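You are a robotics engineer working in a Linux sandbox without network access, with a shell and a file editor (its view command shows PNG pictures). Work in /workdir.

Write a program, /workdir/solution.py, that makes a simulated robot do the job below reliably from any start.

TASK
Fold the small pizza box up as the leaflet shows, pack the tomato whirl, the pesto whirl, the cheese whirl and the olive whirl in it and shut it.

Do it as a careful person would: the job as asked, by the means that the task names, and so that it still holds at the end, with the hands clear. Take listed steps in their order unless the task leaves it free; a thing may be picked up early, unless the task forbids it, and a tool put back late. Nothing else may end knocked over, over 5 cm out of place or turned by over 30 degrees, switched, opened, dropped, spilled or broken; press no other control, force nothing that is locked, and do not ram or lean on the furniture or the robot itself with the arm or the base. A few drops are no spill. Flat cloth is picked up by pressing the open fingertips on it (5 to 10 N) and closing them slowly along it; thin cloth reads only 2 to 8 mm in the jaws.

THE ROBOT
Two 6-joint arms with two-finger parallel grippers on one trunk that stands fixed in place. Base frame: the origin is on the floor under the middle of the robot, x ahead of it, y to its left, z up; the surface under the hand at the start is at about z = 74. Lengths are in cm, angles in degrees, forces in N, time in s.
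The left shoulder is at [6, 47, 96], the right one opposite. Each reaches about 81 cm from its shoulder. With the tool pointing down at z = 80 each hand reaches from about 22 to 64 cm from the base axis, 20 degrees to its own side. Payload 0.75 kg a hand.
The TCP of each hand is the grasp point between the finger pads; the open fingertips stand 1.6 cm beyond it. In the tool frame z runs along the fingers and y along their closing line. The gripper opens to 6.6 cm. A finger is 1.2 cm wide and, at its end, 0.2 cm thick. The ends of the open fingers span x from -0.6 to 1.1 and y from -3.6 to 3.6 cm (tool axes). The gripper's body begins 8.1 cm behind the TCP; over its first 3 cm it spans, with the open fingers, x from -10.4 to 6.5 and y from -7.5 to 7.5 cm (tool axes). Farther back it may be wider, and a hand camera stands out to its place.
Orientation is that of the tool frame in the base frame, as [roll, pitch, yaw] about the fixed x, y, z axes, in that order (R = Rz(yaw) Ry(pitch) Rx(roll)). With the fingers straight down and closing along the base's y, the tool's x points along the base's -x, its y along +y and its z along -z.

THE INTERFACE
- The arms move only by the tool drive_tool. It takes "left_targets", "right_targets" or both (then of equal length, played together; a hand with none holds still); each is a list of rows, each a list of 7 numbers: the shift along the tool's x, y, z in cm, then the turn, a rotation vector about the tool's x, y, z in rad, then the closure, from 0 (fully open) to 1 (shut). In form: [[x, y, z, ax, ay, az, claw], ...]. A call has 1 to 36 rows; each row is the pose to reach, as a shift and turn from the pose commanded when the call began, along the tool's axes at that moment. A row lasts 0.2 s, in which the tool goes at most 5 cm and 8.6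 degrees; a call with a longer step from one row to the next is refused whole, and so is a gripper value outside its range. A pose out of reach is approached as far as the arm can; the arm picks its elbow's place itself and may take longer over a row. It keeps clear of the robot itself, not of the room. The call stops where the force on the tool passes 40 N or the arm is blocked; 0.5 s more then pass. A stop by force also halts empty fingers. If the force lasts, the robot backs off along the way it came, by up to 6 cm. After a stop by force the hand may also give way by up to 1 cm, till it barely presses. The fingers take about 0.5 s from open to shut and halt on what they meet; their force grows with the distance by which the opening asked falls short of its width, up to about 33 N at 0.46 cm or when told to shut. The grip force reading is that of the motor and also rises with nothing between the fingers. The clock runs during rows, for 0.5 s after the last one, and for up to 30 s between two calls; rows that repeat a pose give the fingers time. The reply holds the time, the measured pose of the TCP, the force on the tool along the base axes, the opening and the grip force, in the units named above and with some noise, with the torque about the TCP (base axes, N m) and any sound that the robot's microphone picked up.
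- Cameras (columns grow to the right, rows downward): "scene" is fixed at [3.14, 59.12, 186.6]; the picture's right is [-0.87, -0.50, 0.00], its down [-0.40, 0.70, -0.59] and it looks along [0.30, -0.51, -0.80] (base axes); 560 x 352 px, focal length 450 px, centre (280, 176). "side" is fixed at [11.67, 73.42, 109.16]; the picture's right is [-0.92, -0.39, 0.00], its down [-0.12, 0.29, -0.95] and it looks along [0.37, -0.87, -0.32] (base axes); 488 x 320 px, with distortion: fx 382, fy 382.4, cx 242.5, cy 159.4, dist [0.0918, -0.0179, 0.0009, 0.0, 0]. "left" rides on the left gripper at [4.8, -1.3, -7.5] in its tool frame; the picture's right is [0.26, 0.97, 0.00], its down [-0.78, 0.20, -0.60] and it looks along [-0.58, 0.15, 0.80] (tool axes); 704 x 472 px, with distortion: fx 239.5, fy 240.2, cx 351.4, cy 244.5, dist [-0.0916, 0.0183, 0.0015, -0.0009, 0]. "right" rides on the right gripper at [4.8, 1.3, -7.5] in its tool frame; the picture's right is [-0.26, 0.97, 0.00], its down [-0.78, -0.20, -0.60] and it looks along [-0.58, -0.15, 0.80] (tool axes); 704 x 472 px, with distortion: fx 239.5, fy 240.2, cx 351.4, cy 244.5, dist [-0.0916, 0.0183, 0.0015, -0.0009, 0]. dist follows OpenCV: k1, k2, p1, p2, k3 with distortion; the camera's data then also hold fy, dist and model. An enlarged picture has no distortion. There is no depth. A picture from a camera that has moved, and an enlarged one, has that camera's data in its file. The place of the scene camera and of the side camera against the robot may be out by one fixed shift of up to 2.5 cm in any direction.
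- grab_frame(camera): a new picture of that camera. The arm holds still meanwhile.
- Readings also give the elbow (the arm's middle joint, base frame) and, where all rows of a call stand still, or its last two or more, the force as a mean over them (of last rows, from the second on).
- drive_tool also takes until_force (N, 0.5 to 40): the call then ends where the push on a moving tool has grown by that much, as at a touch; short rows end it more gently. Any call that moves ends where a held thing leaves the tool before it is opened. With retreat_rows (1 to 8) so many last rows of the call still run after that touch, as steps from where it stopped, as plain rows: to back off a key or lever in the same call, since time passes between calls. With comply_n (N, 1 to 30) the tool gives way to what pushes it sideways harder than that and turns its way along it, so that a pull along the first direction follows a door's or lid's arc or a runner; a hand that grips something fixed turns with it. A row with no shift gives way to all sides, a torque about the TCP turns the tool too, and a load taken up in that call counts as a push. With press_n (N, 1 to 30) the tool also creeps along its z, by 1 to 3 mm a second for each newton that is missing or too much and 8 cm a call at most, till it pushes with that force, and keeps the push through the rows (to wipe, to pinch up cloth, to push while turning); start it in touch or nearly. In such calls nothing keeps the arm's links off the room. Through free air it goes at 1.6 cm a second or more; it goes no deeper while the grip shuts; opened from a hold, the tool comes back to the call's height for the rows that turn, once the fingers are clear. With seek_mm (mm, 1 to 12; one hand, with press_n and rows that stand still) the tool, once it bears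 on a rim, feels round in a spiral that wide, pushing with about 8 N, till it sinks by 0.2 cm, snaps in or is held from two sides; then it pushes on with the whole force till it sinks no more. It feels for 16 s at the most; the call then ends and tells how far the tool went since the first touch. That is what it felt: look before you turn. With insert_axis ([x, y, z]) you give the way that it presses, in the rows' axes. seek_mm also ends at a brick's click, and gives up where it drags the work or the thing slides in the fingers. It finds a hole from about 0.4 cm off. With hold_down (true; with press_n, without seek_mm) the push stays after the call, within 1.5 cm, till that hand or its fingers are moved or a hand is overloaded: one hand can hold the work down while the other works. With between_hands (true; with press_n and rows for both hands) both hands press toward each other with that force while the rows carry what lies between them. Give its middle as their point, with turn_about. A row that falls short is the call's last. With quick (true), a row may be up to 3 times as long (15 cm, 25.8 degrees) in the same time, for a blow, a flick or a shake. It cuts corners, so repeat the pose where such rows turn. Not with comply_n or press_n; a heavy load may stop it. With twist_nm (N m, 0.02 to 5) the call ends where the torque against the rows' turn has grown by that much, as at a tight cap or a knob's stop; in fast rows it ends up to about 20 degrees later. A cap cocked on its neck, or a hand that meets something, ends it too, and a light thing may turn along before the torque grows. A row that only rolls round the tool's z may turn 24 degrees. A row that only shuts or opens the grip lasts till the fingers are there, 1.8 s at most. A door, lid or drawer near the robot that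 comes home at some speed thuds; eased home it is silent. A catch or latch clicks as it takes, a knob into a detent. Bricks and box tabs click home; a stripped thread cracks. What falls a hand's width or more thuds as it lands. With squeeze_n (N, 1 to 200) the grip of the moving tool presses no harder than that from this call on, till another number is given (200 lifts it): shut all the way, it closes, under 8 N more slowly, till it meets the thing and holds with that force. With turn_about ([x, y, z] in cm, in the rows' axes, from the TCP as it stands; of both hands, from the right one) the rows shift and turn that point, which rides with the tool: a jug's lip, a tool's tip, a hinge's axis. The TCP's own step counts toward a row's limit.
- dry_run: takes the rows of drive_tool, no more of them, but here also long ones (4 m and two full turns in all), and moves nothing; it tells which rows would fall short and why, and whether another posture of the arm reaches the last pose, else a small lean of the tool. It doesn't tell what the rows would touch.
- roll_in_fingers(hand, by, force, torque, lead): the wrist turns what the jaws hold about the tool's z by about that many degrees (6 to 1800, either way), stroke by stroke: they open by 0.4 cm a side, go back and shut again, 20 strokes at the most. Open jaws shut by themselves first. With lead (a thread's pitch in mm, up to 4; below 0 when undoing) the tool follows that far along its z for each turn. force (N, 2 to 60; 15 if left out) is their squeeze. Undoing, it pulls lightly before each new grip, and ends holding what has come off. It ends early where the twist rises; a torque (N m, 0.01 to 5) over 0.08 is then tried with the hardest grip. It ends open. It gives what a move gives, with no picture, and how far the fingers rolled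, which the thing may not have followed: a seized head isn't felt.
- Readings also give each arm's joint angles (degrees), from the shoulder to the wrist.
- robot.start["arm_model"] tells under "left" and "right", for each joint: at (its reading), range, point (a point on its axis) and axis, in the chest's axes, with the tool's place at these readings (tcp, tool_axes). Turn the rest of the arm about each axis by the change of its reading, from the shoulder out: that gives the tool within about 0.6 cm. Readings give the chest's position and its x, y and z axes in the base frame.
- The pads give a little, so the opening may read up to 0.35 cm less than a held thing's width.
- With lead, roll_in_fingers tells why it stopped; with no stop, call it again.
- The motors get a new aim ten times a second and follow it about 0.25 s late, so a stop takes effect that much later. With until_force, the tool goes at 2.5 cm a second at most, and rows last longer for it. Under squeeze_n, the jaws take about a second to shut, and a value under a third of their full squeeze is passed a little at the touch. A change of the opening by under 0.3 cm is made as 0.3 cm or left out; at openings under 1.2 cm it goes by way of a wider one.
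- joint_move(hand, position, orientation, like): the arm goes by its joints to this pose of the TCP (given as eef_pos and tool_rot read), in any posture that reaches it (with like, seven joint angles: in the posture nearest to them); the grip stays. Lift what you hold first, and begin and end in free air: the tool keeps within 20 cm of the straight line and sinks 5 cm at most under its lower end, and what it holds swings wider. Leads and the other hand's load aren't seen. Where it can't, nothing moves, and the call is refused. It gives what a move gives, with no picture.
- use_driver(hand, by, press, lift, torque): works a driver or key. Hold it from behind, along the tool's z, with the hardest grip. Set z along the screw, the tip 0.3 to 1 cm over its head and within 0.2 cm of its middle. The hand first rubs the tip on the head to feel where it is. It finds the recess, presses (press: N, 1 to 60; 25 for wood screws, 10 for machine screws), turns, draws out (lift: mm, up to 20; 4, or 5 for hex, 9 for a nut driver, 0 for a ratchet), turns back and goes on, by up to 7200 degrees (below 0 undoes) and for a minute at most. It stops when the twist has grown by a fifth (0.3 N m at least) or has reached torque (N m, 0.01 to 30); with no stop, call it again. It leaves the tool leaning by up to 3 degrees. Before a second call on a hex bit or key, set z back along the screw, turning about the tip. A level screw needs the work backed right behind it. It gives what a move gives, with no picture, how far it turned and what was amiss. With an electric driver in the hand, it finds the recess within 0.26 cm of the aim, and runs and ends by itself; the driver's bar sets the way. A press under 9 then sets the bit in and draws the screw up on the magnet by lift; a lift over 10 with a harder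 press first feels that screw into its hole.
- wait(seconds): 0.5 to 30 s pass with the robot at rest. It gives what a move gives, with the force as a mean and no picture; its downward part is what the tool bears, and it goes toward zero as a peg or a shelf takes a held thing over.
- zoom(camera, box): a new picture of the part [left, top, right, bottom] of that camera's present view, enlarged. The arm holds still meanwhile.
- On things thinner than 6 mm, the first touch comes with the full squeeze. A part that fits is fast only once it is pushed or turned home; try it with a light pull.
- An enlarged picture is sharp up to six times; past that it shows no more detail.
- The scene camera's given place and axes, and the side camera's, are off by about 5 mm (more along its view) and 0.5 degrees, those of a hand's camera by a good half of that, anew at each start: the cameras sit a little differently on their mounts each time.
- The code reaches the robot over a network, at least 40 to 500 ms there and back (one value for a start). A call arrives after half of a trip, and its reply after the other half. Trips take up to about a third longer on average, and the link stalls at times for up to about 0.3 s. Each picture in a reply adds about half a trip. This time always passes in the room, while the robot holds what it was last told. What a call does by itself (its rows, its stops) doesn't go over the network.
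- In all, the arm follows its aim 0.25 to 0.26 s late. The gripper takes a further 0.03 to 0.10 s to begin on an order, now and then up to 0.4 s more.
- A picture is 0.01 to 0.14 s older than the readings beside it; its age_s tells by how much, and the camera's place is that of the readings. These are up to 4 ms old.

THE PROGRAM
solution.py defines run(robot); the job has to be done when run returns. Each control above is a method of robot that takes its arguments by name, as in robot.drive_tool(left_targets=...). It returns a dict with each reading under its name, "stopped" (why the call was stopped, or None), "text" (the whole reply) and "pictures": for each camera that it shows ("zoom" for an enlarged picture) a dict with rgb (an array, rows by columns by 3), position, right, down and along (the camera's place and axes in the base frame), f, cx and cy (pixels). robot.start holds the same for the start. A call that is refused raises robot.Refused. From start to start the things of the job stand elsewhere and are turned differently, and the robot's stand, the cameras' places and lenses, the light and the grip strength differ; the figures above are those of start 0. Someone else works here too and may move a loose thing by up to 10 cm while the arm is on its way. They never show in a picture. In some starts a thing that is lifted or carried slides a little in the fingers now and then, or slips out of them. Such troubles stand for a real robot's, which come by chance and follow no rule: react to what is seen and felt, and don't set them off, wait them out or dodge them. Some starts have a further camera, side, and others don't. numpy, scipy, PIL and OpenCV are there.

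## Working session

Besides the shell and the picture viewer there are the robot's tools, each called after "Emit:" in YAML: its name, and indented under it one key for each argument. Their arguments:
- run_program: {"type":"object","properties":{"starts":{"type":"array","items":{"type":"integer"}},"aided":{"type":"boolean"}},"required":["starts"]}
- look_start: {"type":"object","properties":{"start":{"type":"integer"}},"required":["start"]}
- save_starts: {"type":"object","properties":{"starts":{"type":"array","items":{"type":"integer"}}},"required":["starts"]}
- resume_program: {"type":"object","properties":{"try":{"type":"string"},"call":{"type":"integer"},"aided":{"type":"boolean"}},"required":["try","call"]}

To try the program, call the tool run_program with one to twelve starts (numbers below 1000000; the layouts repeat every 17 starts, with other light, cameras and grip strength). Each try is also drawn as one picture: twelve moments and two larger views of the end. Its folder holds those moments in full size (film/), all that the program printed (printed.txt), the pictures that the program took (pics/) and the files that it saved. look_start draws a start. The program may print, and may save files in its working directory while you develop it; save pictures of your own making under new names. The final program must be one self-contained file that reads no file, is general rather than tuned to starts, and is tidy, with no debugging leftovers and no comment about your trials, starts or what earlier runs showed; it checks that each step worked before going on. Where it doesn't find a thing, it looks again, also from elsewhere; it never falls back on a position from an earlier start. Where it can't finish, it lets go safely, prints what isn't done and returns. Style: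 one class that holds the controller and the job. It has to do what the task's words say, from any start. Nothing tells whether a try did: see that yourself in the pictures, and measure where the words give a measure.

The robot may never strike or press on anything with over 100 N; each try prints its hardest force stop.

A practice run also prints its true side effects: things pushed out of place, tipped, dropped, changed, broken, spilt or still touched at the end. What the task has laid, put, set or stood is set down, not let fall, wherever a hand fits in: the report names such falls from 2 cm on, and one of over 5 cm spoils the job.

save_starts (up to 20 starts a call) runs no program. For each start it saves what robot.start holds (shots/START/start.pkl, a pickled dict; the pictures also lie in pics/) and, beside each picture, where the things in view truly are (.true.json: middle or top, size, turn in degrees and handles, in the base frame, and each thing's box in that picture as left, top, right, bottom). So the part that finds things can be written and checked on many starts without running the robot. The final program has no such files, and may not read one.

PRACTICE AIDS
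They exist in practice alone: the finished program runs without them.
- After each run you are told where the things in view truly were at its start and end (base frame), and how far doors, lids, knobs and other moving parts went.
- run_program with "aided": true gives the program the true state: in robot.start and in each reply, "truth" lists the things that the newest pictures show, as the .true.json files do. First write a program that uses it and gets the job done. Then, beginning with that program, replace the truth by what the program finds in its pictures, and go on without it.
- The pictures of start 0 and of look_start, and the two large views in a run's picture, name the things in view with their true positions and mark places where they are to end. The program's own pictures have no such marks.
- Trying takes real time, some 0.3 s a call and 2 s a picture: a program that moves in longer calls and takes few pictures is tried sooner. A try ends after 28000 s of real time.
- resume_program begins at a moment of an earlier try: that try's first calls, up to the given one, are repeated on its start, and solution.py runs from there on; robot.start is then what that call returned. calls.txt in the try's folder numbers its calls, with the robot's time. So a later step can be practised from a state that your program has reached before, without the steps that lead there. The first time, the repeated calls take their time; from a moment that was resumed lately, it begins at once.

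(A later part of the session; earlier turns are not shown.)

Emit:
run_program:
  starts: [2,5,12,13,37,38,40,41,42,43,45,50]
  aided: true

```text
start 2: the program ran to its end; ended at 1806 s after 777 calls; force stops 0; side effects: none; picture: runs/086_start2/film.png
truly, at the start (base frame, cm): small pizza box middle [53.0, 21.6, 74.1], turned 158.0 degrees; tomato whirl middle [44.3, -30.4, 75.5], turned -121.0 degrees; small pizza box inside top [52.9, 21.5, 74.3], turned 158.0 degrees; pesto whirl middle [39.8, -37.8, 75.5], turned -51.0 degrees; cheese whirl middle [51.6, -34.8, 75.5], turned 19.0 degrees; olive whirl middle [47.2, -42.2, 75.5], turned 89.0 degrees; small baking tray middle [45.7, -36.3, 74.5], turned -121.0 degrees; small pizza box right lid wing middle [35.5, 4.8, 74.1], turned to 0.0 degrees (shut 90.0, open 0.0); small pizza box right back ear middle [38.8, 15.4, 74.1], turned to 0.0 degrees (shut 90.0, open 0.0); small pizza box lid middle [44.6, 1.4, 74.1], turned to 0.0 degrees (shut 90.0, open 0.0); small pizza box lid flap middle [40.7, -8.1, 74.1], turned to 0.0 degrees (shut 90.0, open 0.0); small pizza box back wall middle [48.7, 11.3, 74.1], turned to -0.0 degrees (shut 90.0, open 0.0); small pizza box left lid wing middle [53.4, -2.6, 74.1], turned to 0.0 degrees (shut 90.0, open 0.0); small pizza box right side middle [43.1, 25.7, 74.1], turned to -0.0 degrees (shut 90.0, open 0.0); small pizza box left back ear middle [58.6, 7.2, 74.1], turned to 0.0 degrees (shut 90.0, open 0.0)
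truly, at the end (base frame, cm): small pizza box middle [38.4, 7.3, 74.1], turned -178.0 degrees; tomato whirl middle [36.4, 5.3, 75.4], turned -84.0 degrees; small pizza box inside top [38.4, 7.1, 74.3], turned -178.0 degrees; pesto whirl middle [43.2, 4.8, 75.4], turned -32.0 degrees; cheese whirl middle [36.3, 11.1, 75.4], turned 21.0 degrees; olive whirl middle [42.8, 11.7, 75.4], turned 83.0 degrees; small pizza box wall top middle [38.1, 15.6, 79.3], turned to 86.4 degrees (shut 90.0, open 0.0); small pizza box front wall middle [38.1, 16.0, 76.7], turned to 89.4 degrees (shut 90.0, open 0.0); small pizza box right front ear middle [32.9, 15.5, 76.7], turned to 89.6 degrees (shut 90.0, open 0.0); small pizza box inner wall middle [38.1, 15.3, 76.8], turned to 92.8 degrees (shut 90.0, open 0.0); small baking tray middle [45.3, -36.1, 74.5], turned -122.0 degrees; small pizza box lid flap middle [38.1, 14.8, 76.6], turned to 85.9 degrees (shut 90.0, open 0.0); small pizza box left front ear middle [43.4, 15.8, 76.7], turned to 89.6 degrees (shut 90.0, open 0.0); small pizza box lid middle [38.4, 6.6, 79.0], turned to 93.9 degrees (shut 90.0, open 0.0); small pizza box right back ear middle [33.3, -1.1, 76.7], turned to 91.3 degrees (shut 90.0, open 0.0); small pizza box right side middle [30.2, 7.1, 76.7], turned to 89.6 degrees (shut 90.0, open 0.0)
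truly, parts that move: small pizza box right lid wing turns from 90 (shut) to 0 (open) degrees: 0 at the start, 0 to 165.9 on the way, 89.9 at the end; small pizza box right back ear turns from 90 (shut) to 0 (open) degrees: 0 at the start, -7.6 to 165.9 on the way, 91.3 at the end; small pizza box lid turns from 90 (shut) to 0 (open) degrees: 0 at the start, -1.2 to 93.9 on the way, 93.9 at the end; small pizza box lid flap turns from 90 (shut) to 0 (open) degrees: 0 at the start, 0 to 124.3 on the way, 85.9 at the end; small pizza box back wall turns from 90 (shut) to 0 (open) degrees: -0 at the start, -0.4 to 90.6 on the way, 87.8 at the end; small pizza box left lid wing turns from 90 (shut) to 0 (open) degrees: 0 at the start, 0 to 172 on the way, 92.9 at the end; small pizza box right side turns from 90 (shut) to 0 (open) degrees: -0 at the start, -0 to 138.8 on the way, 89.6 at the end; small pizza box left back ear turns from 90 (shut) to 0 (open) degrees: 0 at the start, -9.7 to 172 on the way, 91.5 at the end

start 5: the program ran to its end; ended at 1895 s after 963 calls; force stops 2, the hardest at 40 N; side effects: none; picture: runs/086_start5/film.png
truly, at the start (base frame, cm): small pizza box middle [44.0, 12.7, 74.1], turned 172.0 degrees; tomato whirl middle [37.1, -33.6, 75.5], turned -115.0 degrees; small pizza box inside top [44.0, 12.5, 74.3], turned 172.0 degrees; pesto whirl middle [33.4, -41.4, 75.5], turned -45.0 degrees; cheese whirl middle [44.9, -37.2, 75.5], turned 25.0 degrees; olive whirl middle [41.2, -45.0, 75.5], turned 95.0 degrees; small baking tray middle [39.2, -39.3, 74.5], turned -115.0 degrees; small pizza box right back ear middle [31.9, 3.1, 74.1], turned to 0.0 degrees (shut 90.0, open 0.0); small pizza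 box right lid wing middle [31.3, -8.0, 74.1], turned to 0.0 degrees (shut 90.0, open 0.0); small pizza box lid flap middle [39.4, -19.2, 74.1], turned to 0.0 degrees (shut 90.0, open 0.0); small pizza box right side middle [33.4, 14.2, 74.1], turned to -0.0 degrees (shut 90.0, open 0.0); small pizza box back wall middle [42.4, 1.6, 74.1], turned to -0.0 degrees (shut 90.0, open 0.0); small pizza box lid middle [40.9, -9.0, 74.1], turned to 0.0 degrees (shut 90.0, open 0.0); small pizza box right front ear middle [35.1, 25.3, 74.1], turned to -0.0 degrees (shut 90.0, open 0.0); small pizza box left back ear middle [53.0, 0.1, 74.1], turned to 0.0 degrees (shut 90.0, open 0.0); small pizza box left lid wing middle [50.4, -10.7, 74.1], turned to 0.0 degrees (shut 90.0, open 0.0)
truly, at the end (base frame, cm): small pizza box middle [35.7, 6.1, 74.1], turned -179.0 degrees; tomato whirl middle [33.7, 3.8, 75.4], turned -79.0 degrees; small pizza box inside top [35.7, 5.9, 74.3], turned -179.0 degrees; pesto whirl middle [40.0, 3.3, 75.4], turned -43.0 degrees; cheese whirl middle [33.6, 9.2, 75.4], turned 25.0 degrees; olive whirl middle [40.0, 10.1, 75.4], turned 93.0 degrees; small pizza box wall top middle [35.6, 14.4, 79.3], turned to 85.2 degrees (shut 90.0, open 0.0); small baking tray middle [39.2, -39.2, 74.5], turned -115.0 degrees; small pizza box front wall middle [35.6, 14.8, 76.7], turned to 89.5 degrees (shut 90.0, open 0.0); small pizza box inner wall middle [35.6, 14.0, 76.8], turned to 93.9 degrees (shut 90.0, open 0.0); small pizza box right front ear middle [30.4, 14.3, 76.7], turned to 89.6 degrees (shut 90.0, open 0.0); small pizza box left front ear middle [40.8, 14.5, 76.7], turned to 89.6 degrees (shut 90.0, open 0.0); small pizza box lid flap middle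 [35.6, 13.6, 76.5], turned to 85.9 degrees (shut 90.0, open 0.0); small pizza box back wall middle [35.9, -2.7, 76.7], turned to 88.2 degrees (shut 90.0, open 0.0); small pizza box right back ear middle [30.6, -2.4, 76.7], turned to 89.5 degrees (shut 90.0, open 0.0); small pizza box lid middle [35.8, 5.4, 78.9], turned to 94.0 degrees (shut 90.0, open 0.0)
truly, parts that move: small pizza box right back ear turns from 90 (shut) to 0 (open) degrees: 0 at the start, -9.6 to 172 on the way, 89.5 at the end; small pizza box right lid wing turns from 90 (shut) to 0 (open) degrees: 0 at the start, 0 to 165 on the way, 88 at the end; small pizza box lid flap turns from 90 (shut) to 0 (open) degrees: 0 at the start, 0 to 122 on the way, 85.9 at the end; small pizza box right side turns from 90 (shut) to 0 (open) degrees: -0 at the start, -0 to 139.7 on the way, 89.6 at the end; small pizza box back wall turns from 90 (shut) to 0 (open) degrees: -0 at the start, -0.7 to 90.7 on the way, 88.2 at the end; small pizza box lid turns from 90 (shut) to 0 (open) degrees: 0 at the start, -1.2 to 94 on the way, 94 at the end; small pizza box right front ear turns from 90 (shut) to 0 (open) degrees: -0 at the start, -9.6 to 149.3 on the way, 89.6 at the end; small pizza box left back ear turns from 90 (shut) to 0 (open) degrees: 0 at the start, -10.2 to 172 on the way, 89.5 at the end

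start 12: the program ran to its end; ended at 1836 s after 953 calls; force stops 2, the hardest at 40 N; side effects: none; picture: runs/086_start12/film.png
truly, at the start (base frame, cm): small pizza box middle [49.4, 20.4, 74.1], turned 172.0 degrees; tomato whirl middle [40.5, -30.3, 75.5], turned -88.0 degrees; small pizza box inside top [49.4, 20.2, 74.3], turned 172.0 degrees; pesto whirl middle [40.7, -38.9, 75.5], turned -18.0 degrees; cheese whirl middle [49.1, -30.0, 75.5], turned 52.0 degrees; olive whirl middle [49.3, -38.6, 75.5], turned 122.0 degrees; small pizza box right lid wing middle [36.6, -0.2, 74.1], turned to 0.0 degrees (shut 90.0, open 0.0); small pizza box right back ear middle [37.2, 10.9, 74.1], turned to 0.0 degrees (shut 90.0, open 0.0); small pizza box lid middle [46.2, -1.3, 74.1], turned to 0.0 degrees (shut 90.0, open 0.0); small pizza box back wall middle [47.8, 9.2, 74.1], turned to -0.0 degrees (shut 90.0, open 0.0); small baking tray middle [44.9, -34.4, 74.5], turned -88.0 degrees; small pizza box lid flap middle [44.7, -11.5, 74.1], turned to 0.0 degrees (shut 90.0, open 0.0); small pizza box right side middle [38.8, 21.9, 74.1], turned to -0.0 degrees (shut 90.0, open 0.0); small pizza box left lid wing middle [55.7, -3.1, 74.1], turned to 0.0 degrees (shut 90.0, open 0.0); small pizza box left back ear middle [58.4, 7.7, 74.1], turned to 0.0 degrees (shut 90.0, open 0.0); small pizza box left side middle [60.0, 18.8, 74.1], turned to -0.0 degrees (shut 90.0, open 0.0)
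truly, at the end (base frame, cm): small pizza box middle [37.7, 8.1, 74.1], turned -179.0 degrees; tomato whirl middle [35.8, 5.8, 75.4], turned -43.0 degrees; small pizza box inside top [37.7, 7.9, 74.3], turned -179.0 degrees; pesto whirl middle [42.7, 5.6, 75.4], turned -18.0 degrees; cheese whirl middle [36.1, 11.6, 75.4], turned 59.0 degrees; olive whirl middle [42.4, 12.5, 75.4], turned 127.0 degrees; small pizza box wall top middle [37.6, 16.4, 79.3], turned to 85.4 degrees (shut 90.0, open 0.0); small pizza box front wall middle [37.6, 16.7, 76.7], turned to 89.5 degrees (shut 90.0, open 0.0); small pizza box right front ear middle [32.3, 16.3, 76.7], turned to 89.6 degrees (shut 90.0, open 0.0); small baking tray middle [44.9, -34.4, 74.5], turned -88.0 degrees; small pizza box inner wall middle [37.6, 16.0, 76.8], turned to 93.8 degrees (shut 90.0, open 0.0); small pizza box lid flap middle [37.6, 15.6, 76.5], turned to 86.4 degrees (shut 90.0, open 0.0); small pizza box left front ear middle [42.8, 16.5, 76.7], turned to 89.6 degrees (shut 90.0, open 0.0); small pizza box lid middle [37.7, 7.4, 78.9], turned to 93.5 degrees (shut 90.0, open 0.0); small pizza box right side middle [29.5, 7.9, 76.7], turned to 89.6 degrees (shut 90.0, open 0.0); small pizza box right lid wing middle [30.0, 7.6, 76.9], turned to 88.8 degrees (shut 90.0, open 0.0)
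truly, parts that move: small pizza box right lid wing turns from 90 (shut) to 0 (open) degrees: 0 at the start, 0 to 170.8 on the way, 88.8 at the end; small pizza box right back ear turns from 90 (shut) to 0 (open) degrees: 0 at the start, -10.3 to 172 on the way, 91.2 at the end; small pizza box lid turns from 90 (shut) to 0 (open) degrees: 0 at the start, -1.1 to 93.5 on the way, 93.5 at the end; small pizza box back wall turns from 90 (shut) to 0 (open) degrees: -0 at the start, -0.5 to 90.6 on the way, 88.7 at the end; small pizza box lid flap turns from 90 (shut) to 0 (open) degrees: 0 at the start, 0 to 126.8 on the way, 86.4 at the end; small pizza box right side turns from 90 (shut) to 0 (open) degrees: -0 at the start, -0 to 140 on the way, 89.6 at the end; small pizza box left lid wing turns from 90 (shut) to 0 (open) degrees: 0 at the start, 0 to 171.2 on the way, 91 at the end; small pizza box left back ear turns from 90 (shut) to 0 (open) degrees: 0 at the start, -6 to 172 on the way, 91.1 at the end

start 13: the program ran to its end; ended at 1988 s after 1023 calls; force stops 2, the hardest at 40 N; side effects: none; picture: runs/086_start13/film.png
truly, at the start (base frame, cm): small pizza box middle [33.2, 10.9, 74.1], turned -160.0 degrees; tomato whirl middle [32.8, -33.2, 75.5], turned -116.0 degrees; small pizza box inside top [33.2, 10.8, 74.3], turned -160.0 degrees; pesto whirl middle [28.9, -40.9, 75.5], turned -46.0 degrees; cheese whirl middle [40.5, -37.0, 75.5], turned 24.0 degrees; olive whirl middle [36.6, -44.7, 75.5], turned 94.0 degrees; small pizza box right back ear middle [26.9, -3.2, 74.1], turned to 0.0 degrees (shut 90.0, open 0.0); small pizza box back wall middle [37.0, 0.4, 74.1], turned to -0.0 degrees (shut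 90.0, open 0.0); small pizza box right side middle [23.1, 7.3, 74.1], turned to 0.0 degrees (shut 90.0, open 0.0); small pizza box right lid wing middle [31.5, -13.3, 74.1], turned to 0.0 degrees (shut 90.0, open 0.0); small pizza box lid middle [40.6, -9.7, 74.1], turned to 0.0 degrees (shut 90.0, open 0.0); small pizza box left back ear middle [47.0, 4.0, 74.1], turned to 0.0 degrees (shut 90.0, open 0.0); small pizza box left side middle [43.3, 14.5, 74.1], turned to -0.0 degrees (shut 90.0, open 0.0); small pizza box right front ear middle [19.3, 17.9, 74.1], turned to -0.0 degrees (shut 90.0, open 0.0); small baking tray middle [34.7, -38.9, 74.5], turned -116.0 degrees; small pizza box left lid wing middle [49.8, -6.8, 74.1], turned to 0.0 degrees (shut 90.0, open 0.0)
truly, at the end (base frame, cm): small pizza box middle [35.9, 6.2, 74.1], turned -179.0 degrees; tomato whirl middle [33.9, 3.5, 75.4], turned -83.0 degrees; small pizza box inside top [35.9, 6.0, 74.3], turned -179.0 degrees; pesto whirl middle [40.6, 3.3, 75.4], turned -49.0 degrees; cheese whirl middle [33.8, 10.3, 75.4], turned 23.0 degrees; olive whirl middle [40.7, 10.1, 75.4], turned 89.0 degrees; small baking tray middle [34.7, -38.9, 74.5], turned -116.0 degrees; small pizza box wall top middle [35.8, 14.6, 79.3], turned to 84.7 degrees (shut 90.0, open 0.0); small pizza box front wall middle [35.8, 14.9, 76.7], turned to 89.5 degrees (shut 90.0, open 0.0); small pizza box inner wall middle [35.8, 14.2, 76.8], turned to 94.4 degrees (shut 90.0, open 0.0); small pizza box left front ear middle [41.0, 14.6, 76.7], turned to 89.6 degrees (shut 90.0, open 0.0); small pizza box lid flap middle [35.8, 13.7, 76.5], turned to 85.1 degrees (shut 90.0, open 0.0); small pizza box back wall middle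 [36.0, -2.5, 76.7], turned to 87.7 degrees (shut 90.0, open 0.0); small pizza box left back ear middle [41.3, -2.1, 76.7], turned to 89.7 degrees (shut 90.0, open 0.0); small pizza box lid middle [35.9, 5.5, 78.9], turned to 94.6 degrees (shut 90.0, open 0.0); small pizza box right side middle [27.7, 6.1, 76.7], turned to 89.6 degrees (shut 90.0, open 0.0)
truly, parts that move: small pizza box right back ear turns from 90 (shut) to 0 (open) degrees: 0 at the start, -6.7 to 172 on the way, 89.7 at the end; small pizza box back wall turns from 90 (shut) to 0 (open) degrees: -0 at the start, -5.4 to 90.5 on the way, 87.7 at the end; small pizza box right side turns from 90 (shut) to 0 (open) degrees: 0 at the start, 0 to 138.3 on the way, 89.6 at the end; small pizza box right lid wing turns from 90 (shut) to 0 (open) degrees: 0 at the start, 0 to 171.6 on the way, 89 at the end; small pizza box lid turns from 90 (shut) to 0 (open) degrees: 0 at the start, -1.2 to 94.6 on the way, 94.6 at the end; small pizza box left back ear turns from 90 (shut) to 0 (open) degrees: 0 at the start, -9.4 to 172 on the way, 89.7 at the end; small pizza box left side turns from 90 (shut) to 0 (open) degrees: -0 at the start, -0 to 138.3 on the way, 89.6 at the end; small pizza box right front ear turns from 90 (shut) to 0 (open) degrees: -0 at the start, -6.7 to 151.2 on the way, 89.6 at the end

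start 37: the program ran to its end; ended at 2023 s after 1065 calls; force stops 1, the hardest at 40 N; side effects: none; picture: runs/086_start37/film.png
truly, at the start (base frame, cm): small pizza box middle [38.6, 13.1, 74.1], turned -157.0 degrees; tomato whirl middle [44.8, -29.1, 75.5], turned -89.0 degrees; small pizza box inside top [38.6, 12.9, 74.3], turned -157.0 degrees; pesto whirl middle [44.9, -37.7, 75.5], turned -19.0 degrees; cheese whirl middle [53.4, -29.0, 75.5], turned 51.0 degrees; olive whirl middle [53.5, -37.6, 75.5], turned 121.0 degrees; small pizza box right side middle [28.7, 8.9, 74.1], turned to 0.0 degrees (shut 90.0, open 0.0); small pizza box right back ear middle [33.0, -1.4, 74.1], turned to 0.0 degrees (shut 90.0, open 0.0); small pizza box back wall middle [42.9, 2.7, 74.1], turned to -0.0 degrees (shut 90.0, open 0.0); small pizza box right lid wing middle [38.2, -11.2, 74.1], turned to 0.0 degrees (shut 90.0, open 0.0); small pizza box right front ear middle [24.3, 19.3, 74.1], turned to -0.0 degrees (shut 90.0, open 0.0); small baking tray middle [49.2, -33.4, 74.5], turned -89.0 degrees; small pizza box lid flap middle [51.0, -16.6, 74.1], turned to 0.0 degrees (shut 90.0, open 0.0); small pizza box front wall middle [34.2, 23.4, 74.1], turned to -0.0 degrees (shut 90.0, open 0.0); small pizza box lid middle [47.0, -7.1, 74.1], turned to 0.0 degrees (shut 90.0, open 0.0); small pizza box wall top middle [33.1, 26.1, 74.1], turned to -0.0 degrees (shut 90.0, open 0.0)
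truly, at the end (base frame, cm): small pizza box middle [34.1, 8.6, 74.1], turned -180.0 degrees; tomato whirl middle [32.4, 5.9, 75.4], turned -83.0 degrees; small pizza box inside top [34.1, 8.4, 74.3], turned -180.0 degrees; pesto whirl middle [38.5, 6.1, 75.4], turned -51.0 degrees; cheese whirl middle [32.5, 12.0, 75.4], turned 44.0 degrees; olive whirl middle [38.8, 13.2, 75.4], turned 126.0 degrees; small pizza box wall top middle [34.0, 16.9, 79.3], turned to 86.0 degrees (shut 90.0, open 0.0); small pizza box front wall middle [34.0, 17.3, 76.7], turned to 89.5 degrees (shut 90.0, open 0.0); small pizza box inner wall middle [34.0, 16.5, 76.8], turned to 93.1 degrees (shut 90.0, open 0.0); small pizza box left front ear middle [39.2, 17.0, 76.7], turned to 89.6 degrees (shut 90.0, open 0.0); small pizza box right front ear middle [28.8, 16.9, 76.7], turned to 89.6 degrees (shut 90.0, open 0.0); small pizza box lid flap middle [34.0, 16.1, 76.6], turned to 86.3 degrees (shut 90.0, open 0.0); small baking tray middle [49.2, -33.4, 74.5], turned -89.0 degrees; small pizza box lid middle [34.1, 7.9, 79.0], turned to 93.6 degrees (shut 90.0, open 0.0); small pizza box left side middle [42.2, 8.6, 76.7], turned to 89.7 degrees (shut 90.0, open 0.0); small pizza box left lid wing middle [41.7, 8.2, 77.0], turned to 91.3 degrees (shut 90.0, open 0.0)
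truly, parts that move: small pizza box right side turns from 90 (shut) to 0 (open) degrees: 0 at the start, 0 to 139.8 on the way, 89.7 at the end; small pizza box right back ear turns from 90 (shut) to 0 (open) degrees: 0 at the start, -10.6 to 172 on the way, 93.6 at the end; small pizza box back wall turns from 90 (shut) to 0 (open) degrees: -0 at the start, -0.7 to 90.6 on the way, 88.3 at the end; small pizza box right lid wing turns from 90 (shut) to 0 (open) degrees: 0 at the start, 0 to 172 on the way, 89.9 at the end; small pizza box right front ear turns from 90 (shut) to 0 (open) degrees: -0 at the start, -10.6 to 149.6 on the way, 89.6 at the end; small pizza box lid flap turns from 90 (shut) to 0 (open) degrees: 0 at the start, 0 to 124.8 on the way, 86.3 at the end; small pizza box front wall turns from 90 (shut) to 0 (open) degrees: -0 at the start, -0.1 to 90.5 on the way, 89.5 at the end; small pizza box lid turns from 90 (shut) to 0 (open) degrees: 0 at the start, -0.1 to 93.6 on the way, 93.6 at the end

start 38: the program ran to its end; ended at 1726 s after 921 calls; force stops 4, the hardest at 40 N; side effects: none; picture: runs/086_start38/film.png
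truly, at the start (base frame, cm): small pizza box middle [46.3, 12.1, 74.1], turned -178.0 degrees; tomato whirl middle [33.9, -38.1, 75.5], turned -92.0 degrees; small pizza box inside top [46.3, 12.0, 74.3], turned -178.0 degrees; pesto whirl middle [33.6, -46.7, 75.5], turned -22.0 degrees; cheese whirl middle [42.5, -38.4, 75.5], turned 48.0 degrees; olive whirl middle [42.2, -47.0, 75.5], turned 118.0 degrees; small pizza box right back ear middle [35.9, 0.6, 74.1], turned to 0.0 degrees (shut 90.0, open 0.0); small pizza box right lid wing middle [37.3, -10.4, 74.1], turned to 0.0 degrees (shut 90.0, open 0.0); small pizza box right side middle [35.6, 11.8, 74.1], turned to -0.0 degrees (shut 90.0, open 0.0); small pizza box back wall middle [46.6, 0.9, 74.1], turned to -0.0 degrees (shut 90.0, open 0.0); small pizza box lid middle [47.0, -9.8, 74.1], turned to 0.0 degrees (shut 90.0, open 0.0); small baking tray middle [38.1, -42.5, 74.5], turned -92.0 degrees; small pizza box lid flap middle [47.3, -20.0, 74.1], turned to 0.0 degrees (shut 90.0, open 0.0); small pizza box right front ear middle [35.2, 23.0, 74.1], turned to -0.0 degrees (shut 90.0, open 0.0); small pizza box left lid wing middle [56.6, -9.8, 74.1], turned to 0.0 degrees (shut 90.0, open 0.0); small pizza box left back ear middle [57.3, 1.3, 74.1], turned to 0.0 degrees (shut 90.0, open 0.0)
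truly, at the end (base frame, cm): small pizza box middle [34.1, 6.4, 74.1], turned -179.0 degrees; tomato whirl middle [31.9, 4.1, 75.4], turned -89.0 degrees; small pizza box inside top [34.1, 6.2, 74.3], turned -179.0 degrees; pesto whirl middle [38.2, 3.8, 75.4], turned -25.0 degrees; cheese whirl middle [32.0, 10.1, 75.4], turned 48.0 degrees; olive whirl middle [38.8, 10.3, 75.4], turned 118.0 degrees; small pizza box wall top middle [34.0, 14.7, 79.3], turned to 86.2 degrees (shut 90.0, open 0.0); small baking tray middle [38.1, -42.5, 74.5], turned -92.0 degrees; small pizza box front wall middle [34.0, 15.0, 76.7], turned to 89.5 degrees (shut 90.0, open 0.0); small pizza box inner wall middle [34.0, 14.3, 76.8], turned to 93.0 degrees (shut 90.0, open 0.0); small pizza box right front ear middle [28.8, 14.6, 76.7], turned to 89.6 degrees (shut 90.0, open 0.0); small pizza box left front ear middle [39.2, 14.8, 76.7], turned to 89.6 degrees (shut 90.0, open 0.0); small pizza box lid flap middle [34.0, 13.9, 76.5], turned to 86.2 degrees (shut 90.0, open 0.0); small pizza box back wall middle [34.2, -2.4, 76.7], turned to 88.5 degrees (shut 90.0, open 0.0); small pizza box right back ear middle [28.9, -2.0, 76.7], turned to 89.7 degrees (shut 90.0, open 0.0); small pizza box left back ear middle [39.5, -1.9, 76.7], turned to 89.7 degrees (shut 90.0, open 0.0)
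truly, parts that move: small pizza box right back ear turns from 90 (shut) to 0 (open) degrees: 0 at the start, -9.6 to 172 on the way, 89.7 at the end; small pizza box right lid wing turns from 90 (shut) to 0 (open) degrees: 0 at the start, 0 to 166.9 on the way, 88 at the end; small pizza box right side turns from 90 (shut) to 0 (open) degrees: -0 at the start, -0 to 139.2 on the way, 89.6 at the end; small pizza box back wall turns from 90 (shut) to 0 (open) degrees: -0 at the start, -1.2 to 90.6 on the way, 88.5 at the end; small pizza box lid turns from 90 (shut) to 0 (open) degrees: 0 at the start, -1.1 to 93.7 on the way, 93.7 at the end; small pizza box lid flap turns from 90 (shut) to 0 (open) degrees: 0 at the start, 0 to 121.1 on the way, 86.2 at the end; small pizza box right front ear turns from 90 (shut) to 0 (open) degrees: -0 at the start, -9.6 to 149.7 on the way, 89.6 at the end; small pizza box left lid wing turns from 90 (shut) to 0 (open) degrees: 0 at the start, 0 to 171.6 on the way, 92.7 at the end

start 40: the program ran to its end; ended at 1614 s after 787 calls; force stops 6, the hardest at 40 N; side effects: none; picture: runs/086_start40/film.png
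truly, at the start (base frame, cm): small pizza box middle [41.1, 9.7, 74.1], turned 151.0 degrees; tomato whirl middle [28.7, -32.3, 75.5], turned -98.0 degrees; small pizza box inside top [41.1, 9.5, 74.3], turned 151.0 degrees; pesto whirl middle [27.5, -40.8, 75.5], turned -28.0 degrees; cheese whirl middle [37.2, -33.5, 75.5], turned 42.0 degrees; olive whirl middle [36.0, -42.0, 75.5], turned 112.0 degrees; small pizza box right back ear middle [26.4, 5.1, 74.1], turned to 0.0 degrees (shut 90.0, open 0.0); small pizza box back wall middle [35.7, -0.1, 74.1], turned to -0.0 degrees (shut 90.0, open 0.0); small pizza box right lid wing middle [21.9, -5.1, 74.1], turned to 0.0 degrees (shut 90.0, open 0.0); small pizza box lid middle [30.5, -9.5, 74.1], turned to 0.0 degrees (shut 90.0, open 0.0); small baking tray middle [32.4, -37.2, 74.5], turned -98.0 degrees; small pizza box right side middle [31.8, 14.9, 74.1], turned to -0.0 degrees (shut 90.0, open 0.0); small pizza box left back ear middle [45.1, -5.3, 74.1], turned to 0.0 degrees (shut 90.0, open 0.0); small pizza box left lid wing middle [38.8, -14.5, 74.1], turned to 0.0 degrees (shut 90.0, open 0.0); small pizza box lid flap middle [25.5, -18.4, 74.1], turned to 0.0 degrees (shut 90.0, open 0.0); small pizza box left side middle [50.5, 4.5, 74.1], turned to -0.0 degrees (shut 90.0, open 0.0)
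truly, at the end (base frame, cm): small pizza box middle [35.2, 7.1, 74.1], turned 180.0 degrees; tomato whirl middle [33.0, 4.5, 75.4], turned -56.0 degrees; small pizza box inside top [35.2, 6.9, 74.3], turned 180.0 degrees; pesto whirl middle [40.1, 4.2, 75.4], turned -33.0 degrees; cheese whirl middle [33.2, 10.5, 75.4], turned 19.0 degrees; olive whirl middle [39.9, 11.7, 75.4], turned 119.0 degrees; small baking tray middle [32.3, -37.1, 74.5], turned -98.0 degrees; small pizza box wall top middle [35.2, 15.4, 79.3], turned to 85.3 degrees (shut 90.0, open 0.0); small pizza box front wall middle [35.2, 15.7, 76.7], turned to 89.5 degrees (shut 90.0, open 0.0); small pizza box inner wall middle [35.2, 15.0, 76.8], turned to 93.8 degrees (shut 90.0, open 0.0); small pizza box right front ear middle [29.9, 15.4, 76.7], turned to 89.6 degrees (shut 90.0, open 0.0); small pizza box left front ear middle [40.4, 15.4, 76.7], turned to 89.6 degrees (shut 90.0, open 0.0); small pizza box lid flap middle [35.2, 14.6, 76.5], turned to 85.1 degrees (shut 90.0, open 0.0); small pizza box back wall middle [35.2, -1.7, 76.7], turned to 87.7 degrees (shut 90.0, open 0.0); small pizza box right back ear middle [29.8, -1.3, 76.7], turned to 89.5 degrees (shut 90.0, open 0.0); small pizza box left back ear middle [40.5, -1.3, 76.7], turned to 89.5 degrees (shut 90.0, open 0.0)
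truly, parts that move: small pizza box right back ear turns from 90 (shut) to 0 (open) degrees: 0 at the start, -9 to 172 on the way, 89.5 at the end; small pizza box back wall turns from 90 (shut) to 0 (open) degrees: -0 at the start, -0.9 to 90.6 on the way, 87.7 at the end; small pizza box right lid wing turns from 90 (shut) to 0 (open) degrees: 0 at the start, 0 to 171.9 on the way, 90.3 at the end; small pizza box lid turns from 90 (shut) to 0 (open) degrees: 0 at the start, -0.1 to 94.6 on the way, 94.6 at the end; small pizza box right side turns from 90 (shut) to 0 (open) degrees: -0 at the start, -0 to 139.5 on the way, 89.6 at the end; small pizza box left back ear turns from 90 (shut) to 0 (open) degrees: 0 at the start, -8 to 172 on the way, 89.5 at the end; small pizza box left lid wing turns from 90 (shut) to 0 (open) degrees: 0 at the start, 0 to 167.2 on the way, 88.6 at the end; small pizza box lid flap turns from 90 (shut) to 0 (open) degrees: 0 at the start, 0 to 112.1 on the way, 85.1 at the end

start 41: the program ran to its end; ended at 2076 s after 919 calls; force stops 8, the hardest at 40 N; side effects: none; picture: runs/086_start41/film.png
truly, at the start (base frame, cm): small pizza box middle [41.1, 7.8, 74.1], turned -177.0 degrees; tomato whirl middle [35.7, -35.6, 75.5], turned -81.0 degrees; small pizza box inside top [41.1, 7.7, 74.3], turned -177.0 degrees; pesto whirl middle [37.1, -44.1, 75.5], turned -11.0 degrees; cheese whirl middle [44.2, -34.2, 75.5], turned 59.0 degrees; olive whirl middle [45.6, -42.7, 75.5], turned 129.0 degrees; small pizza box right back ear middle [31.0, -3.9, 74.1], turned to 0.0 degrees (shut 90.0, open 0.0); small pizza box right side middle [30.4, 7.3, 74.1], turned to -0.0 degrees (shut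 90.0, open 0.0); small pizza box right lid wing middle [32.6, -14.9, 74.1], turned to 0.0 degrees (shut 90.0, open 0.0); small pizza box back wall middle [41.7, -3.4, 74.1], turned to -0.0 degrees (shut 90.0, open 0.0); small pizza box lid middle [42.2, -14.1, 74.1], turned to 0.0 degrees (shut 90.0, open 0.0); small baking tray middle [40.7, -39.2, 74.5], turned -81.0 degrees; small pizza box right front ear middle [29.8, 18.5, 74.1], turned to -0.0 degrees (shut 90.0, open 0.0); small pizza box lid flap middle [42.8, -24.3, 74.1], turned to 0.0 degrees (shut 90.0, open 0.0); small pizza box left back ear middle [52.4, -2.8, 74.1], turned to 0.0 degrees (shut 90.0, open 0.0); small pizza box left lid wing middle [51.9, -13.9, 74.1], turned to 0.0 degrees (shut 90.0, open 0.0)
truly, at the end (base frame, cm): small pizza box middle [34.6, 6.3, 74.1], turned -179.0 degrees; tomato whirl middle [32.5, 4.1, 75.4], turned -57.0 degrees; small pizza box inside top [34.6, 6.1, 74.3], turned -179.0 degrees; pesto whirl middle [38.5, 3.7, 75.4], turned -16.0 degrees; cheese whirl middle [32.6, 10.0, 75.4], turned 55.0 degrees; olive whirl middle [38.7, 10.2, 75.4], turned 122.0 degrees; small pizza box wall top middle [34.5, 14.6, 79.3], turned to 85.4 degrees (shut 90.0, open 0.0); small baking tray middle [40.5, -39.1, 74.5], turned -80.0 degrees; small pizza box front wall middle [34.5, 15.0, 76.7], turned to 89.5 degrees (shut 90.0, open 0.0); small pizza box inner wall middle [34.5, 14.3, 76.8], turned to 93.7 degrees (shut 90.0, open 0.0); small pizza box right front ear middle [29.3, 14.6, 76.7], turned to 89.6 degrees (shut 90.0, open 0.0); small pizza box left front ear middle [39.8, 14.7, 76.7], turned to 89.6 degrees (shut 90.0, open 0.0); small pizza box lid flap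 middle [34.5, 13.8, 76.8], turned to 86.8 degrees (shut 90.0, open 0.0); small pizza box back wall middle [34.7, -2.5, 76.7], turned to 88.1 degrees (shut 90.0, open 0.0); small pizza box right back ear middle [29.4, -1.9, 76.7], turned to 93.6 degrees (shut 90.0, open 0.0); small pizza box lid middle [34.6, 5.6, 79.1], turned to 93.0 degrees (shut 90.0, open 0.0)
truly, parts that move: small pizza box right back ear turns from 90 (shut) to 0 (open) degrees: 0 at the start, -4.5 to 172 on the way, 93.6 at the end; small pizza box right side turns from 90 (shut) to 0 (open) degrees: -0 at the start, -0 to 135.8 on the way, 89.7 at the end; small pizza box right lid wing turns from 90 (shut) to 0 (open) degrees: 0 at the start, 0 to 167.4 on the way, 88.4 at the end; small pizza box back wall turns from 90 (shut) to 0 (open) degrees: -0 at the start, -0.7 to 90.7 on the way, 88.1 at the end; small pizza box lid turns from 90 (shut) to 0 (open) degrees: 0 at the start, -1 to 93 on the way, 93 at the end; small pizza box right front ear turns from 90 (shut) to 0 (open) degrees: -0 at the start, -4.5 to 149.5 on the way, 89.6 at the end; small pizza box lid flap turns from 90 (shut) to 0 (open) degrees: 0 at the start, 0 to 130.8 on the way, 86.8 at the end; small pizza box left back ear turns from 90 (shut) to 0 (open) degrees: 0 at the start, -4.4 to 172 on the way, 93.7 at the end

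start 42: the program ran to its end; ended at 2654 s after 1160 calls; force stops 0; side effects: none; picture: runs/086_start42/film.png
truly, at the start (base frame, cm): small pizza box middle [43.1, 11.3, 74.1], turned 174.0 degrees; tomato whirl middle [32.3, -39.1, 75.5], turned -85.0 degrees; small pizza box inside top [43.1, 11.1, 74.3], turned 174.0 degrees; pesto whirl middle [33.0, -47.6, 75.5], turned -15.0 degrees; cheese whirl middle [40.8, -38.3, 75.5], turned 55.0 degrees; olive whirl middle [41.5, -46.9, 75.5], turned 125.0 degrees; small pizza box right back ear middle [31.2, 1.4, 74.1], turned to 0.0 degrees (shut 90.0, open 0.0); small pizza box back wall middle [41.9, 0.1, 74.1], turned to -0.0 degrees (shut 90.0, open 0.0); small pizza box right lid wing middle [31.0, -9.8, 74.1], turned to 0.0 degrees (shut 90.0, open 0.0); small pizza box lid middle [40.7, -10.5, 74.1], turned to 0.0 degrees (shut 90.0, open 0.0); small pizza box right side middle [32.5, 12.5, 74.1], turned to -0.0 degrees (shut 90.0, open 0.0); small pizza box left back ear middle [52.5, -1.0, 74.1], turned to 0.0 degrees (shut 90.0, open 0.0); small baking tray middle [36.9, -43.0, 74.5], turned -85.0 degrees; small pizza box left lid wing middle [50.3, -11.9, 74.1], turned to 0.0 degrees (shut 90.0, open 0.0); small pizza box lid flap middle [39.6, -20.7, 74.1], turned to 0.0 degrees (shut 90.0, open 0.0); small pizza box left side middle [53.8, 10.1, 74.1], turned to -0.0 degrees (shut 90.0, open 0.0)
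truly, at the end (base frame, cm): small pizza box middle [34.8, 6.5, 74.1], turned 180.0 degrees; tomato whirl middle [32.9, 4.1, 75.4], turned -87.0 degrees; small pizza box inside top [34.8, 6.3, 74.3], turned 180.0 degrees; pesto whirl middle [32.1, 8.9, 77.7], turned -1.0 degrees; cheese whirl middle [39.0, 4.1, 75.4], turned 68.0 degrees; olive whirl middle [32.0, 9.2, 75.4], turned 129.0 degrees; small pizza box lid flap middle [34.7, -20.5, 87.4], turned to 57.4 degrees (shut 90.0, open 0.0); small pizza box right lid wing middle [27.1, -12.7, 83.0], turned to 90.3 degrees (shut 90.0, open 0.0); small pizza box lid middle [34.8, -13.5, 81.1], turned to -0.8 degrees (shut 90.0, open 0.0); small pizza box left lid wing middle [42.3, -12.8, 82.9], turned to 94.4 degrees (shut 90.0, open 0.0); small pizza box wall top middle [34.9, 14.8, 79.3], turned to 86.3 degrees (shut 90.0, open 0.0); small baking tray middle [36.8, -42.9, 74.5], turned -85.0 degrees; small pizza box front wall middle [34.9, 15.1, 76.7], turned to 89.4 degrees (shut 90.0, open 0.0); small pizza box right front ear middle [29.6, 14.8, 76.8], turned to 89.6 degrees (shut 90.0, open 0.0); small pizza box inner wall middle [34.9, 14.4, 76.8], turned to 92.9 degrees (shut 90.0, open 0.0); small pizza box left front ear middle [40.1, 14.8, 76.8], turned to 89.6 degrees (shut 90.0, open 0.0)
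truly, parts that move: small pizza box right back ear turns from 90 (shut) to 0 (open) degrees: 0 at the start, -9.2 to 172 on the way, 97 at the end; small pizza box back wall turns from 90 (shut) to 0 (open) degrees: -0 at the start, -0.4 to 90.7 on the way, 32 at the end; small pizza box right lid wing turns from 90 (shut) to 0 (open) degrees: 0 at the start, 0 to 172 on the way, 90.3 at the end; small pizza box lid turns from 90 (shut) to 0 (open) degrees: 0 at the start, -1 to 11.9 on the way, -0.8 at the end; small pizza box right side turns from 90 (shut) to 0 (open) degrees: -0 at the start, -0 to 139.7 on the way, 89 at the end; small pizza box left back ear turns from 90 (shut) to 0 (open) degrees: 0 at the start, -10.6 to 172 on the way, 97.8 at the end; small pizza box left lid wing turns from 90 (shut) to 0 (open) degrees: 0 at the start, 0 to 171.3 on the way, 94.4 at the end; small pizza box lid flap turns from 90 (shut) to 0 (open) degrees: 0 at the start, 0 to 110 on the way, 57.4 at the end

start 43: the program ran to its end; ended at 1917 s after 834 calls; force stops 3, the hardest at 44 N; side effects: none; picture: runs/086_start43/film.png
truly, at the start (base frame, cm): small pizza box middle [44.3, 6.6, 74.1], turned -179.0 degrees; tomato whirl middle [32.5, -37.8, 75.5], turned -96.0 degrees; small pizza box inside top [44.3, 6.4, 74.3], turned -179.0 degrees; pesto whirl middle [31.6, -46.3, 75.5], turned -26.0 degrees; cheese whirl middle [41.1, -38.7, 75.5], turned 44.0 degrees; olive whirl middle [40.2, -47.2, 75.5], turned 114.0 degrees; small pizza box right back ear middle [33.8, -4.8, 74.1], turned to 0.0 degrees (shut 90.0, open 0.0); small pizza box right side middle [33.5, 6.4, 74.1], turned to -0.0 degrees (shut 90.0, open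 0.0); small pizza box right lid wing middle [35.0, -15.9, 74.1], turned to 0.0 degrees (shut 90.0, open 0.0); small pizza box back wall middle [44.5, -4.6, 74.1], turned to -0.0 degrees (shut 90.0, open 0.0); small baking tray middle [36.3, -42.5, 74.5], turned -96.0 degrees; small pizza box right front ear middle [33.3, 17.6, 74.1], turned to -0.0 degrees (shut 90.0, open 0.0); small pizza box lid middle [44.7, -15.3, 74.1], turned to 0.0 degrees (shut 90.0, open 0.0); small pizza box front wall middle [44.0, 17.8, 74.1], turned to -0.0 degrees (shut 90.0, open 0.0); small pizza box left back ear middle [55.2, -4.4, 74.1], turned to 0.0 degrees (shut 90.0, open 0.0); small pizza box wall top middle [44.0, 20.7, 74.1], turned to -0.0 degrees (shut 90.0, open 0.0)
truly, at the end (base frame, cm): small pizza box middle [35.4, 6.1, 74.1], turned 180.0 degrees; tomato whirl middle [33.6, 3.3, 75.4], turned -107.0 degrees; small pizza box inside top [35.4, 5.9, 74.3], turned 180.0 degrees; pesto whirl middle [39.8, 3.5, 75.4], turned -31.0 degrees; cheese whirl middle [33.5, 9.8, 75.4], turned 47.0 degrees; olive whirl middle [40.3, 10.6, 75.4], turned 112.0 degrees; small pizza box wall top middle [35.5, 14.4, 79.3], turned to 86.4 degrees (shut 90.0, open 0.0); small baking tray middle [36.3, -42.5, 74.5], turned -96.0 degrees; small pizza box front wall middle [35.5, 14.7, 76.7], turned to 89.4 degrees (shut 90.0, open 0.0); small pizza box inner wall middle [35.5, 14.0, 76.8], turned to 92.8 degrees (shut 90.0, open 0.0); small pizza box right front ear middle [30.2, 14.4, 76.7], turned to 89.6 degrees (shut 90.0, open 0.0); small pizza box left front ear middle [40.7, 14.4, 76.7], turned to 89.6 degrees (shut 90.0, open 0.0); small pizza box lid flap middle [35.5, 13.6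, 76.5], turned to 85.9 degrees (shut 90.0, open 0.0); small pizza box back wall middle [35.3, -2.7, 76.7], turned to 88.2 degrees (shut 90.0, open 0.0); small pizza box right back ear middle [30.0, -2.2, 76.7], turned to 90.1 degrees (shut 90.0, open 0.0); small pizza box left back ear middle [40.7, -2.3, 76.7], turned to 90.1 degrees (shut 90.0, open 0.0)
truly, parts that move: small pizza box right back ear turns from 90 (shut) to 0 (open) degrees: 0 at the start, -2.4 to 172 on the way, 90.1 at the end; small pizza box right side turns from 90 (shut) to 0 (open) degrees: -0 at the start, -0 to 136 on the way, 89.6 at the end; small pizza box right lid wing turns from 90 (shut) to 0 (open) degrees: 0 at the start, 0 to 166 on the way, 88 at the end; small pizza box back wall turns from 90 (shut) to 0 (open) degrees: -0 at the start, -0.9 to 90.7 on the way, 88.2 at the end; small pizza box right front ear turns from 90 (shut) to 0 (open) degrees: -0 at the start, -2.4 to 150.6 on the way, 89.6 at the end; small pizza box lid turns from 90 (shut) to 0 (open) degrees: 0 at the start, -0.1 to 94 on the way, 94 at the end; small pizza box front wall turns from 90 (shut) to 0 (open) degrees: -0 at the start, -0.1 to 90.5 on the way, 89.4 at the end; small pizza box left back ear turns from 90 (shut) to 0 (open) degrees: 0 at the start, -11.1 to 172 on the way, 90.1 at the end

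start 45: the program ran to its end; ended at 1755 s after 844 calls; force stops 0; side effects: none; picture: runs/086_start45/film.png
truly, at the start (base frame, cm): small pizza box middle [49.6, 9.8, 74.1], turned 175.0 degrees; tomato whirl middle [29.5, -34.1, 75.5], turned -92.0 degrees; small pizza box inside top [49.5, 9.6, 74.3], turned 175.0 degrees; pesto whirl middle [29.2, -42.7, 75.5], turned -22.0 degrees; cheese whirl middle [38.1, -34.4, 75.5], turned 48.0 degrees; olive whirl middle [37.8, -43.0, 75.5], turned 118.0 degrees; small baking tray middle [33.7, -38.5, 74.5], turned -92.0 degrees; small pizza box right back ear middle [38.0, -0.5, 74.1], turned to 0.0 degrees (shut 90.0, open 0.0); small pizza box right lid wing middle [38.0, -11.6, 74.1], turned to 0.0 degrees (shut 90.0, open 0.0); small pizza box right side middle [38.9, 10.7, 74.1], turned to -0.0 degrees (shut 90.0, open 0.0); small pizza box lid flap middle [46.9, -22.3, 74.1], turned to 0.0 degrees (shut 90.0, open 0.0); small pizza box back wall middle [48.6, -1.4, 74.1], turned to -0.0 degrees (shut 90.0, open 0.0); small pizza box lid middle [47.7, -12.1, 74.1], turned to 0.0 degrees (shut 90.0, open 0.0); small pizza box right front ear middle [39.8, 21.9, 74.1], turned to -0.0 degrees (shut 90.0, open 0.0); pizza box leaflet middle [72.5, -22.9, 87.3], turned -89.0 degrees; small pizza box left lid wing middle [57.3, -13.2, 74.1], turned to 0.0 degrees (shut 90.0, open 0.0)
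truly, at the end (base frame, cm): small pizza box middle [35.2, 6.4, 74.1], turned 180.0 degrees; tomato whirl middle [33.0, 4.3, 75.4], turned -46.0 degrees; small pizza box inside top [35.2, 6.2, 74.3], turned 180.0 degrees; pesto whirl middle [39.3, 4.1, 75.4], turned -18.0 degrees; cheese whirl middle [33.4, 10.0, 75.4], turned 71.0 degrees; olive whirl middle [39.6, 10.7, 75.4], turned 125.0 degrees; small baking tray middle [33.7, -38.5, 74.5], turned -92.0 degrees; small pizza box wall top middle [35.3, 14.8, 79.3], turned to 84.2 degrees (shut 90.0, open 0.0); small pizza box front wall middle [35.3, 15.1, 76.7], turned to 89.5 degrees (shut 90.0, open 0.0); small pizza box inner wall middle [35.3, 14.4, 76.8], turned to 95.0 degrees (shut 90.0, open 0.0); small pizza box right front ear middle [30.1, 14.8, 76.7], turned to 89.6 degrees (shut 90.0, open 0.0); small pizza box left front ear middle [40.5, 14.7, 76.7], turned to 89.6 degrees (shut 90.0, open 0.0); small pizza box lid flap middle [35.3, 14.0, 76.5], turned to 86.0 degrees (shut 90.0, open 0.0); small pizza box back wall middle [35.2, -2.3, 76.7], turned to 88.4 degrees (shut 90.0, open 0.0); small pizza box right back ear middle [29.9, -1.8, 76.7], turned to 90.6 degrees (shut 90.0, open 0.0); small pizza box lid middle [35.2, 5.8, 78.9], turned to 93.9 degrees (shut 90.0, open 0.0)
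truly, parts that move: small pizza box right back ear turns from 90 (shut) to 0 (open) degrees: 0 at the start, -10.1 to 172 on the way, 90.6 at the end; small pizza box right lid wing turns from 90 (shut) to 0 (open) degrees: 0 at the start, 0 to 171.3 on the way, 89.8 at the end; small pizza box right side turns from 90 (shut) to 0 (open) degrees: -0 at the start, -0 to 139.5 on the way, 89.6 at the end; small pizza box lid flap turns from 90 (shut) to 0 (open) degrees: 0 at the start, 0 to 118.4 on the way, 86 at the end; small pizza box back wall turns from 90 (shut) to 0 (open) degrees: -0 at the start, -0.5 to 90.6 on the way, 88.4 at the end; small pizza box lid turns from 90 (shut) to 0 (open) degrees: 0 at the start, -1.2 to 93.9 on the way, 93.9 at the end; small pizza box right front ear turns from 90 (shut) to 0 (open) degrees: -0 at the start, -10.1 to 147.4 on the way, 89.6 at the end; small pizza box left lid wing turns from 90 (shut) to 0 (open) degrees: 0 at the start, 0 to 170.9 on the way, 89.7 at the end

start 50: the program ran to its end; ended at 1822 s after 942 calls; force stops 1, the hardest at 41 N; side effects: none; picture: runs/086_start50/film.png
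truly, at the start (base frame, cm): small pizza box middle [35.6, 9.7, 74.1], turned 173.0 degrees; tomato whirl middle [31.8, -39.0, 75.5], turned -69.0 degrees; small pizza box inside top [35.6, 9.5, 74.3], turned 173.0 degrees; pesto whirl middle [34.8, -47.0, 75.5], turned 1.0 degrees; cheese whirl middle [39.8, -35.9, 75.5], turned 71.0 degrees; olive whirl middle [42.9, -44.0, 75.5], turned 141.0 degrees; small pizza box back wall middle [34.2, -1.5, 74.1], turned to -0.0 degrees (shut 90.0, open 0.0); small pizza box right back ear middle [23.6, -0.1, 74.1], turned to 0.0 degrees (shut 90.0, open 0.0); small pizza box lid middle [32.8, -12.1, 74.1], turned to 0.0 degrees (shut 90.0, open 0.0); small pizza box right lid wing middle [23.2, -11.2, 74.1], turned to 0.0 degrees (shut 90.0, open 0.0); small baking tray middle [37.3, -41.5, 74.5], turned -69.0 degrees; small pizza box right side middle [24.9, 11.0, 74.1], turned to -0.0 degrees (shut 90.0, open 0.0); small pizza box left back ear middle [44.8, -2.8, 74.1], turned to 0.0 degrees (shut 90.0, open 0.0); small pizza box left lid wing middle [42.4, -13.6, 74.1], turned to 0.0 degrees (shut 90.0, open 0.0); small pizza box lid flap middle [31.6, -22.2, 74.1], turned to 0.0 degrees (shut 90.0, open 0.0); small pizza box left side middle [46.2, 8.3, 74.1], turned to -0.0 degrees (shut 90.0, open 0.0)
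truly, at the end (base frame, cm): small pizza box middle [34.9, 5.9, 74.1], turned 180.0 degrees; tomato whirl middle [32.9, 3.3, 75.4], turned -72.0 degrees; small pizza box inside top [34.9, 5.7, 74.3], turned 180.0 degrees; pesto whirl middle [39.1, 3.5, 75.4], turned -1.0 degrees; cheese whirl middle [33.1, 9.6, 75.4], turned 68.0 degrees; olive whirl middle [39.5, 10.1, 75.4], turned 136.0 degrees; small pizza box wall top middle [34.9, 14.3, 79.3], turned to 83.9 degrees (shut 90.0, open 0.0); small baking tray middle [37.1, -41.3, 74.5], turned -69.0 degrees; small pizza box front wall middle [34.9, 14.6, 76.7], turned to 89.5 degrees (shut 90.0, open 0.0); small pizza box inner wall middle [34.9, 13.9, 76.8], turned to 95.2 degrees (shut 90.0, open 0.0); small pizza box right front ear middle [29.7, 14.3, 76.7], turned to 89.6 degrees (shut 90.0, open 0.0); small pizza box left front ear middle [40.1, 14.2, 76.7], turned to 89.6 degrees (shut 90.0, open 0.0); small pizza box lid flap middle [34.9, 13.4, 76.5], turned to 85.5 degrees (shut 90.0, open 0.0); small pizza box back wall middle [34.9, -2.8, 76.7], turned to 87.9 degrees (shut 90.0, open 0.0); small pizza box right back ear middle [29.6, -2.4, 76.7], turned to 89.5 degrees (shut 90.0, open 0.0); small pizza box left back ear middle [40.2, -2.4, 76.7], turned to 89.5 degrees (shut 90.0, open 0.0)
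truly, parts that move: small pizza box back wall turns from 90 (shut) to 0 (open) degrees: -0 at the start, -0.4 to 90.6 on the way, 87.9 at the end; small pizza box right back ear turns from 90 (shut) to 0 (open) degrees: 0 at the start, -8.2 to 172 on the way, 89.5 at the end; small pizza box lid turns from 90 (shut) to 0 (open) degrees: 0 at the start, -1.1 to 94.4 on the way, 94.4 at the end; small pizza box right lid wing turns from 90 (shut) to 0 (open) degrees: 0 at the start, 0 to 166.5 on the way, 88.3 at the end; small pizza box right side turns from 90 (shut) to 0 (open) degrees: -0 at the start, -0 to 139.3 on the way, 89.6 at the end; small pizza box left back ear turns from 90 (shut) to 0 (open) degrees: 0 at the start, -11.4 to 171 on the way, 89.5 at the end; small pizza box left lid wing turns from 90 (shut) to 0 (open) degrees: 0 at the start, 0 to 172 on the way, 91.9 at the end; small pizza box lid flap turns from 90 (shut) to 0 (open) degrees: 0 at the start, 0 to 123.4 on the way, 85.5 at the end
```

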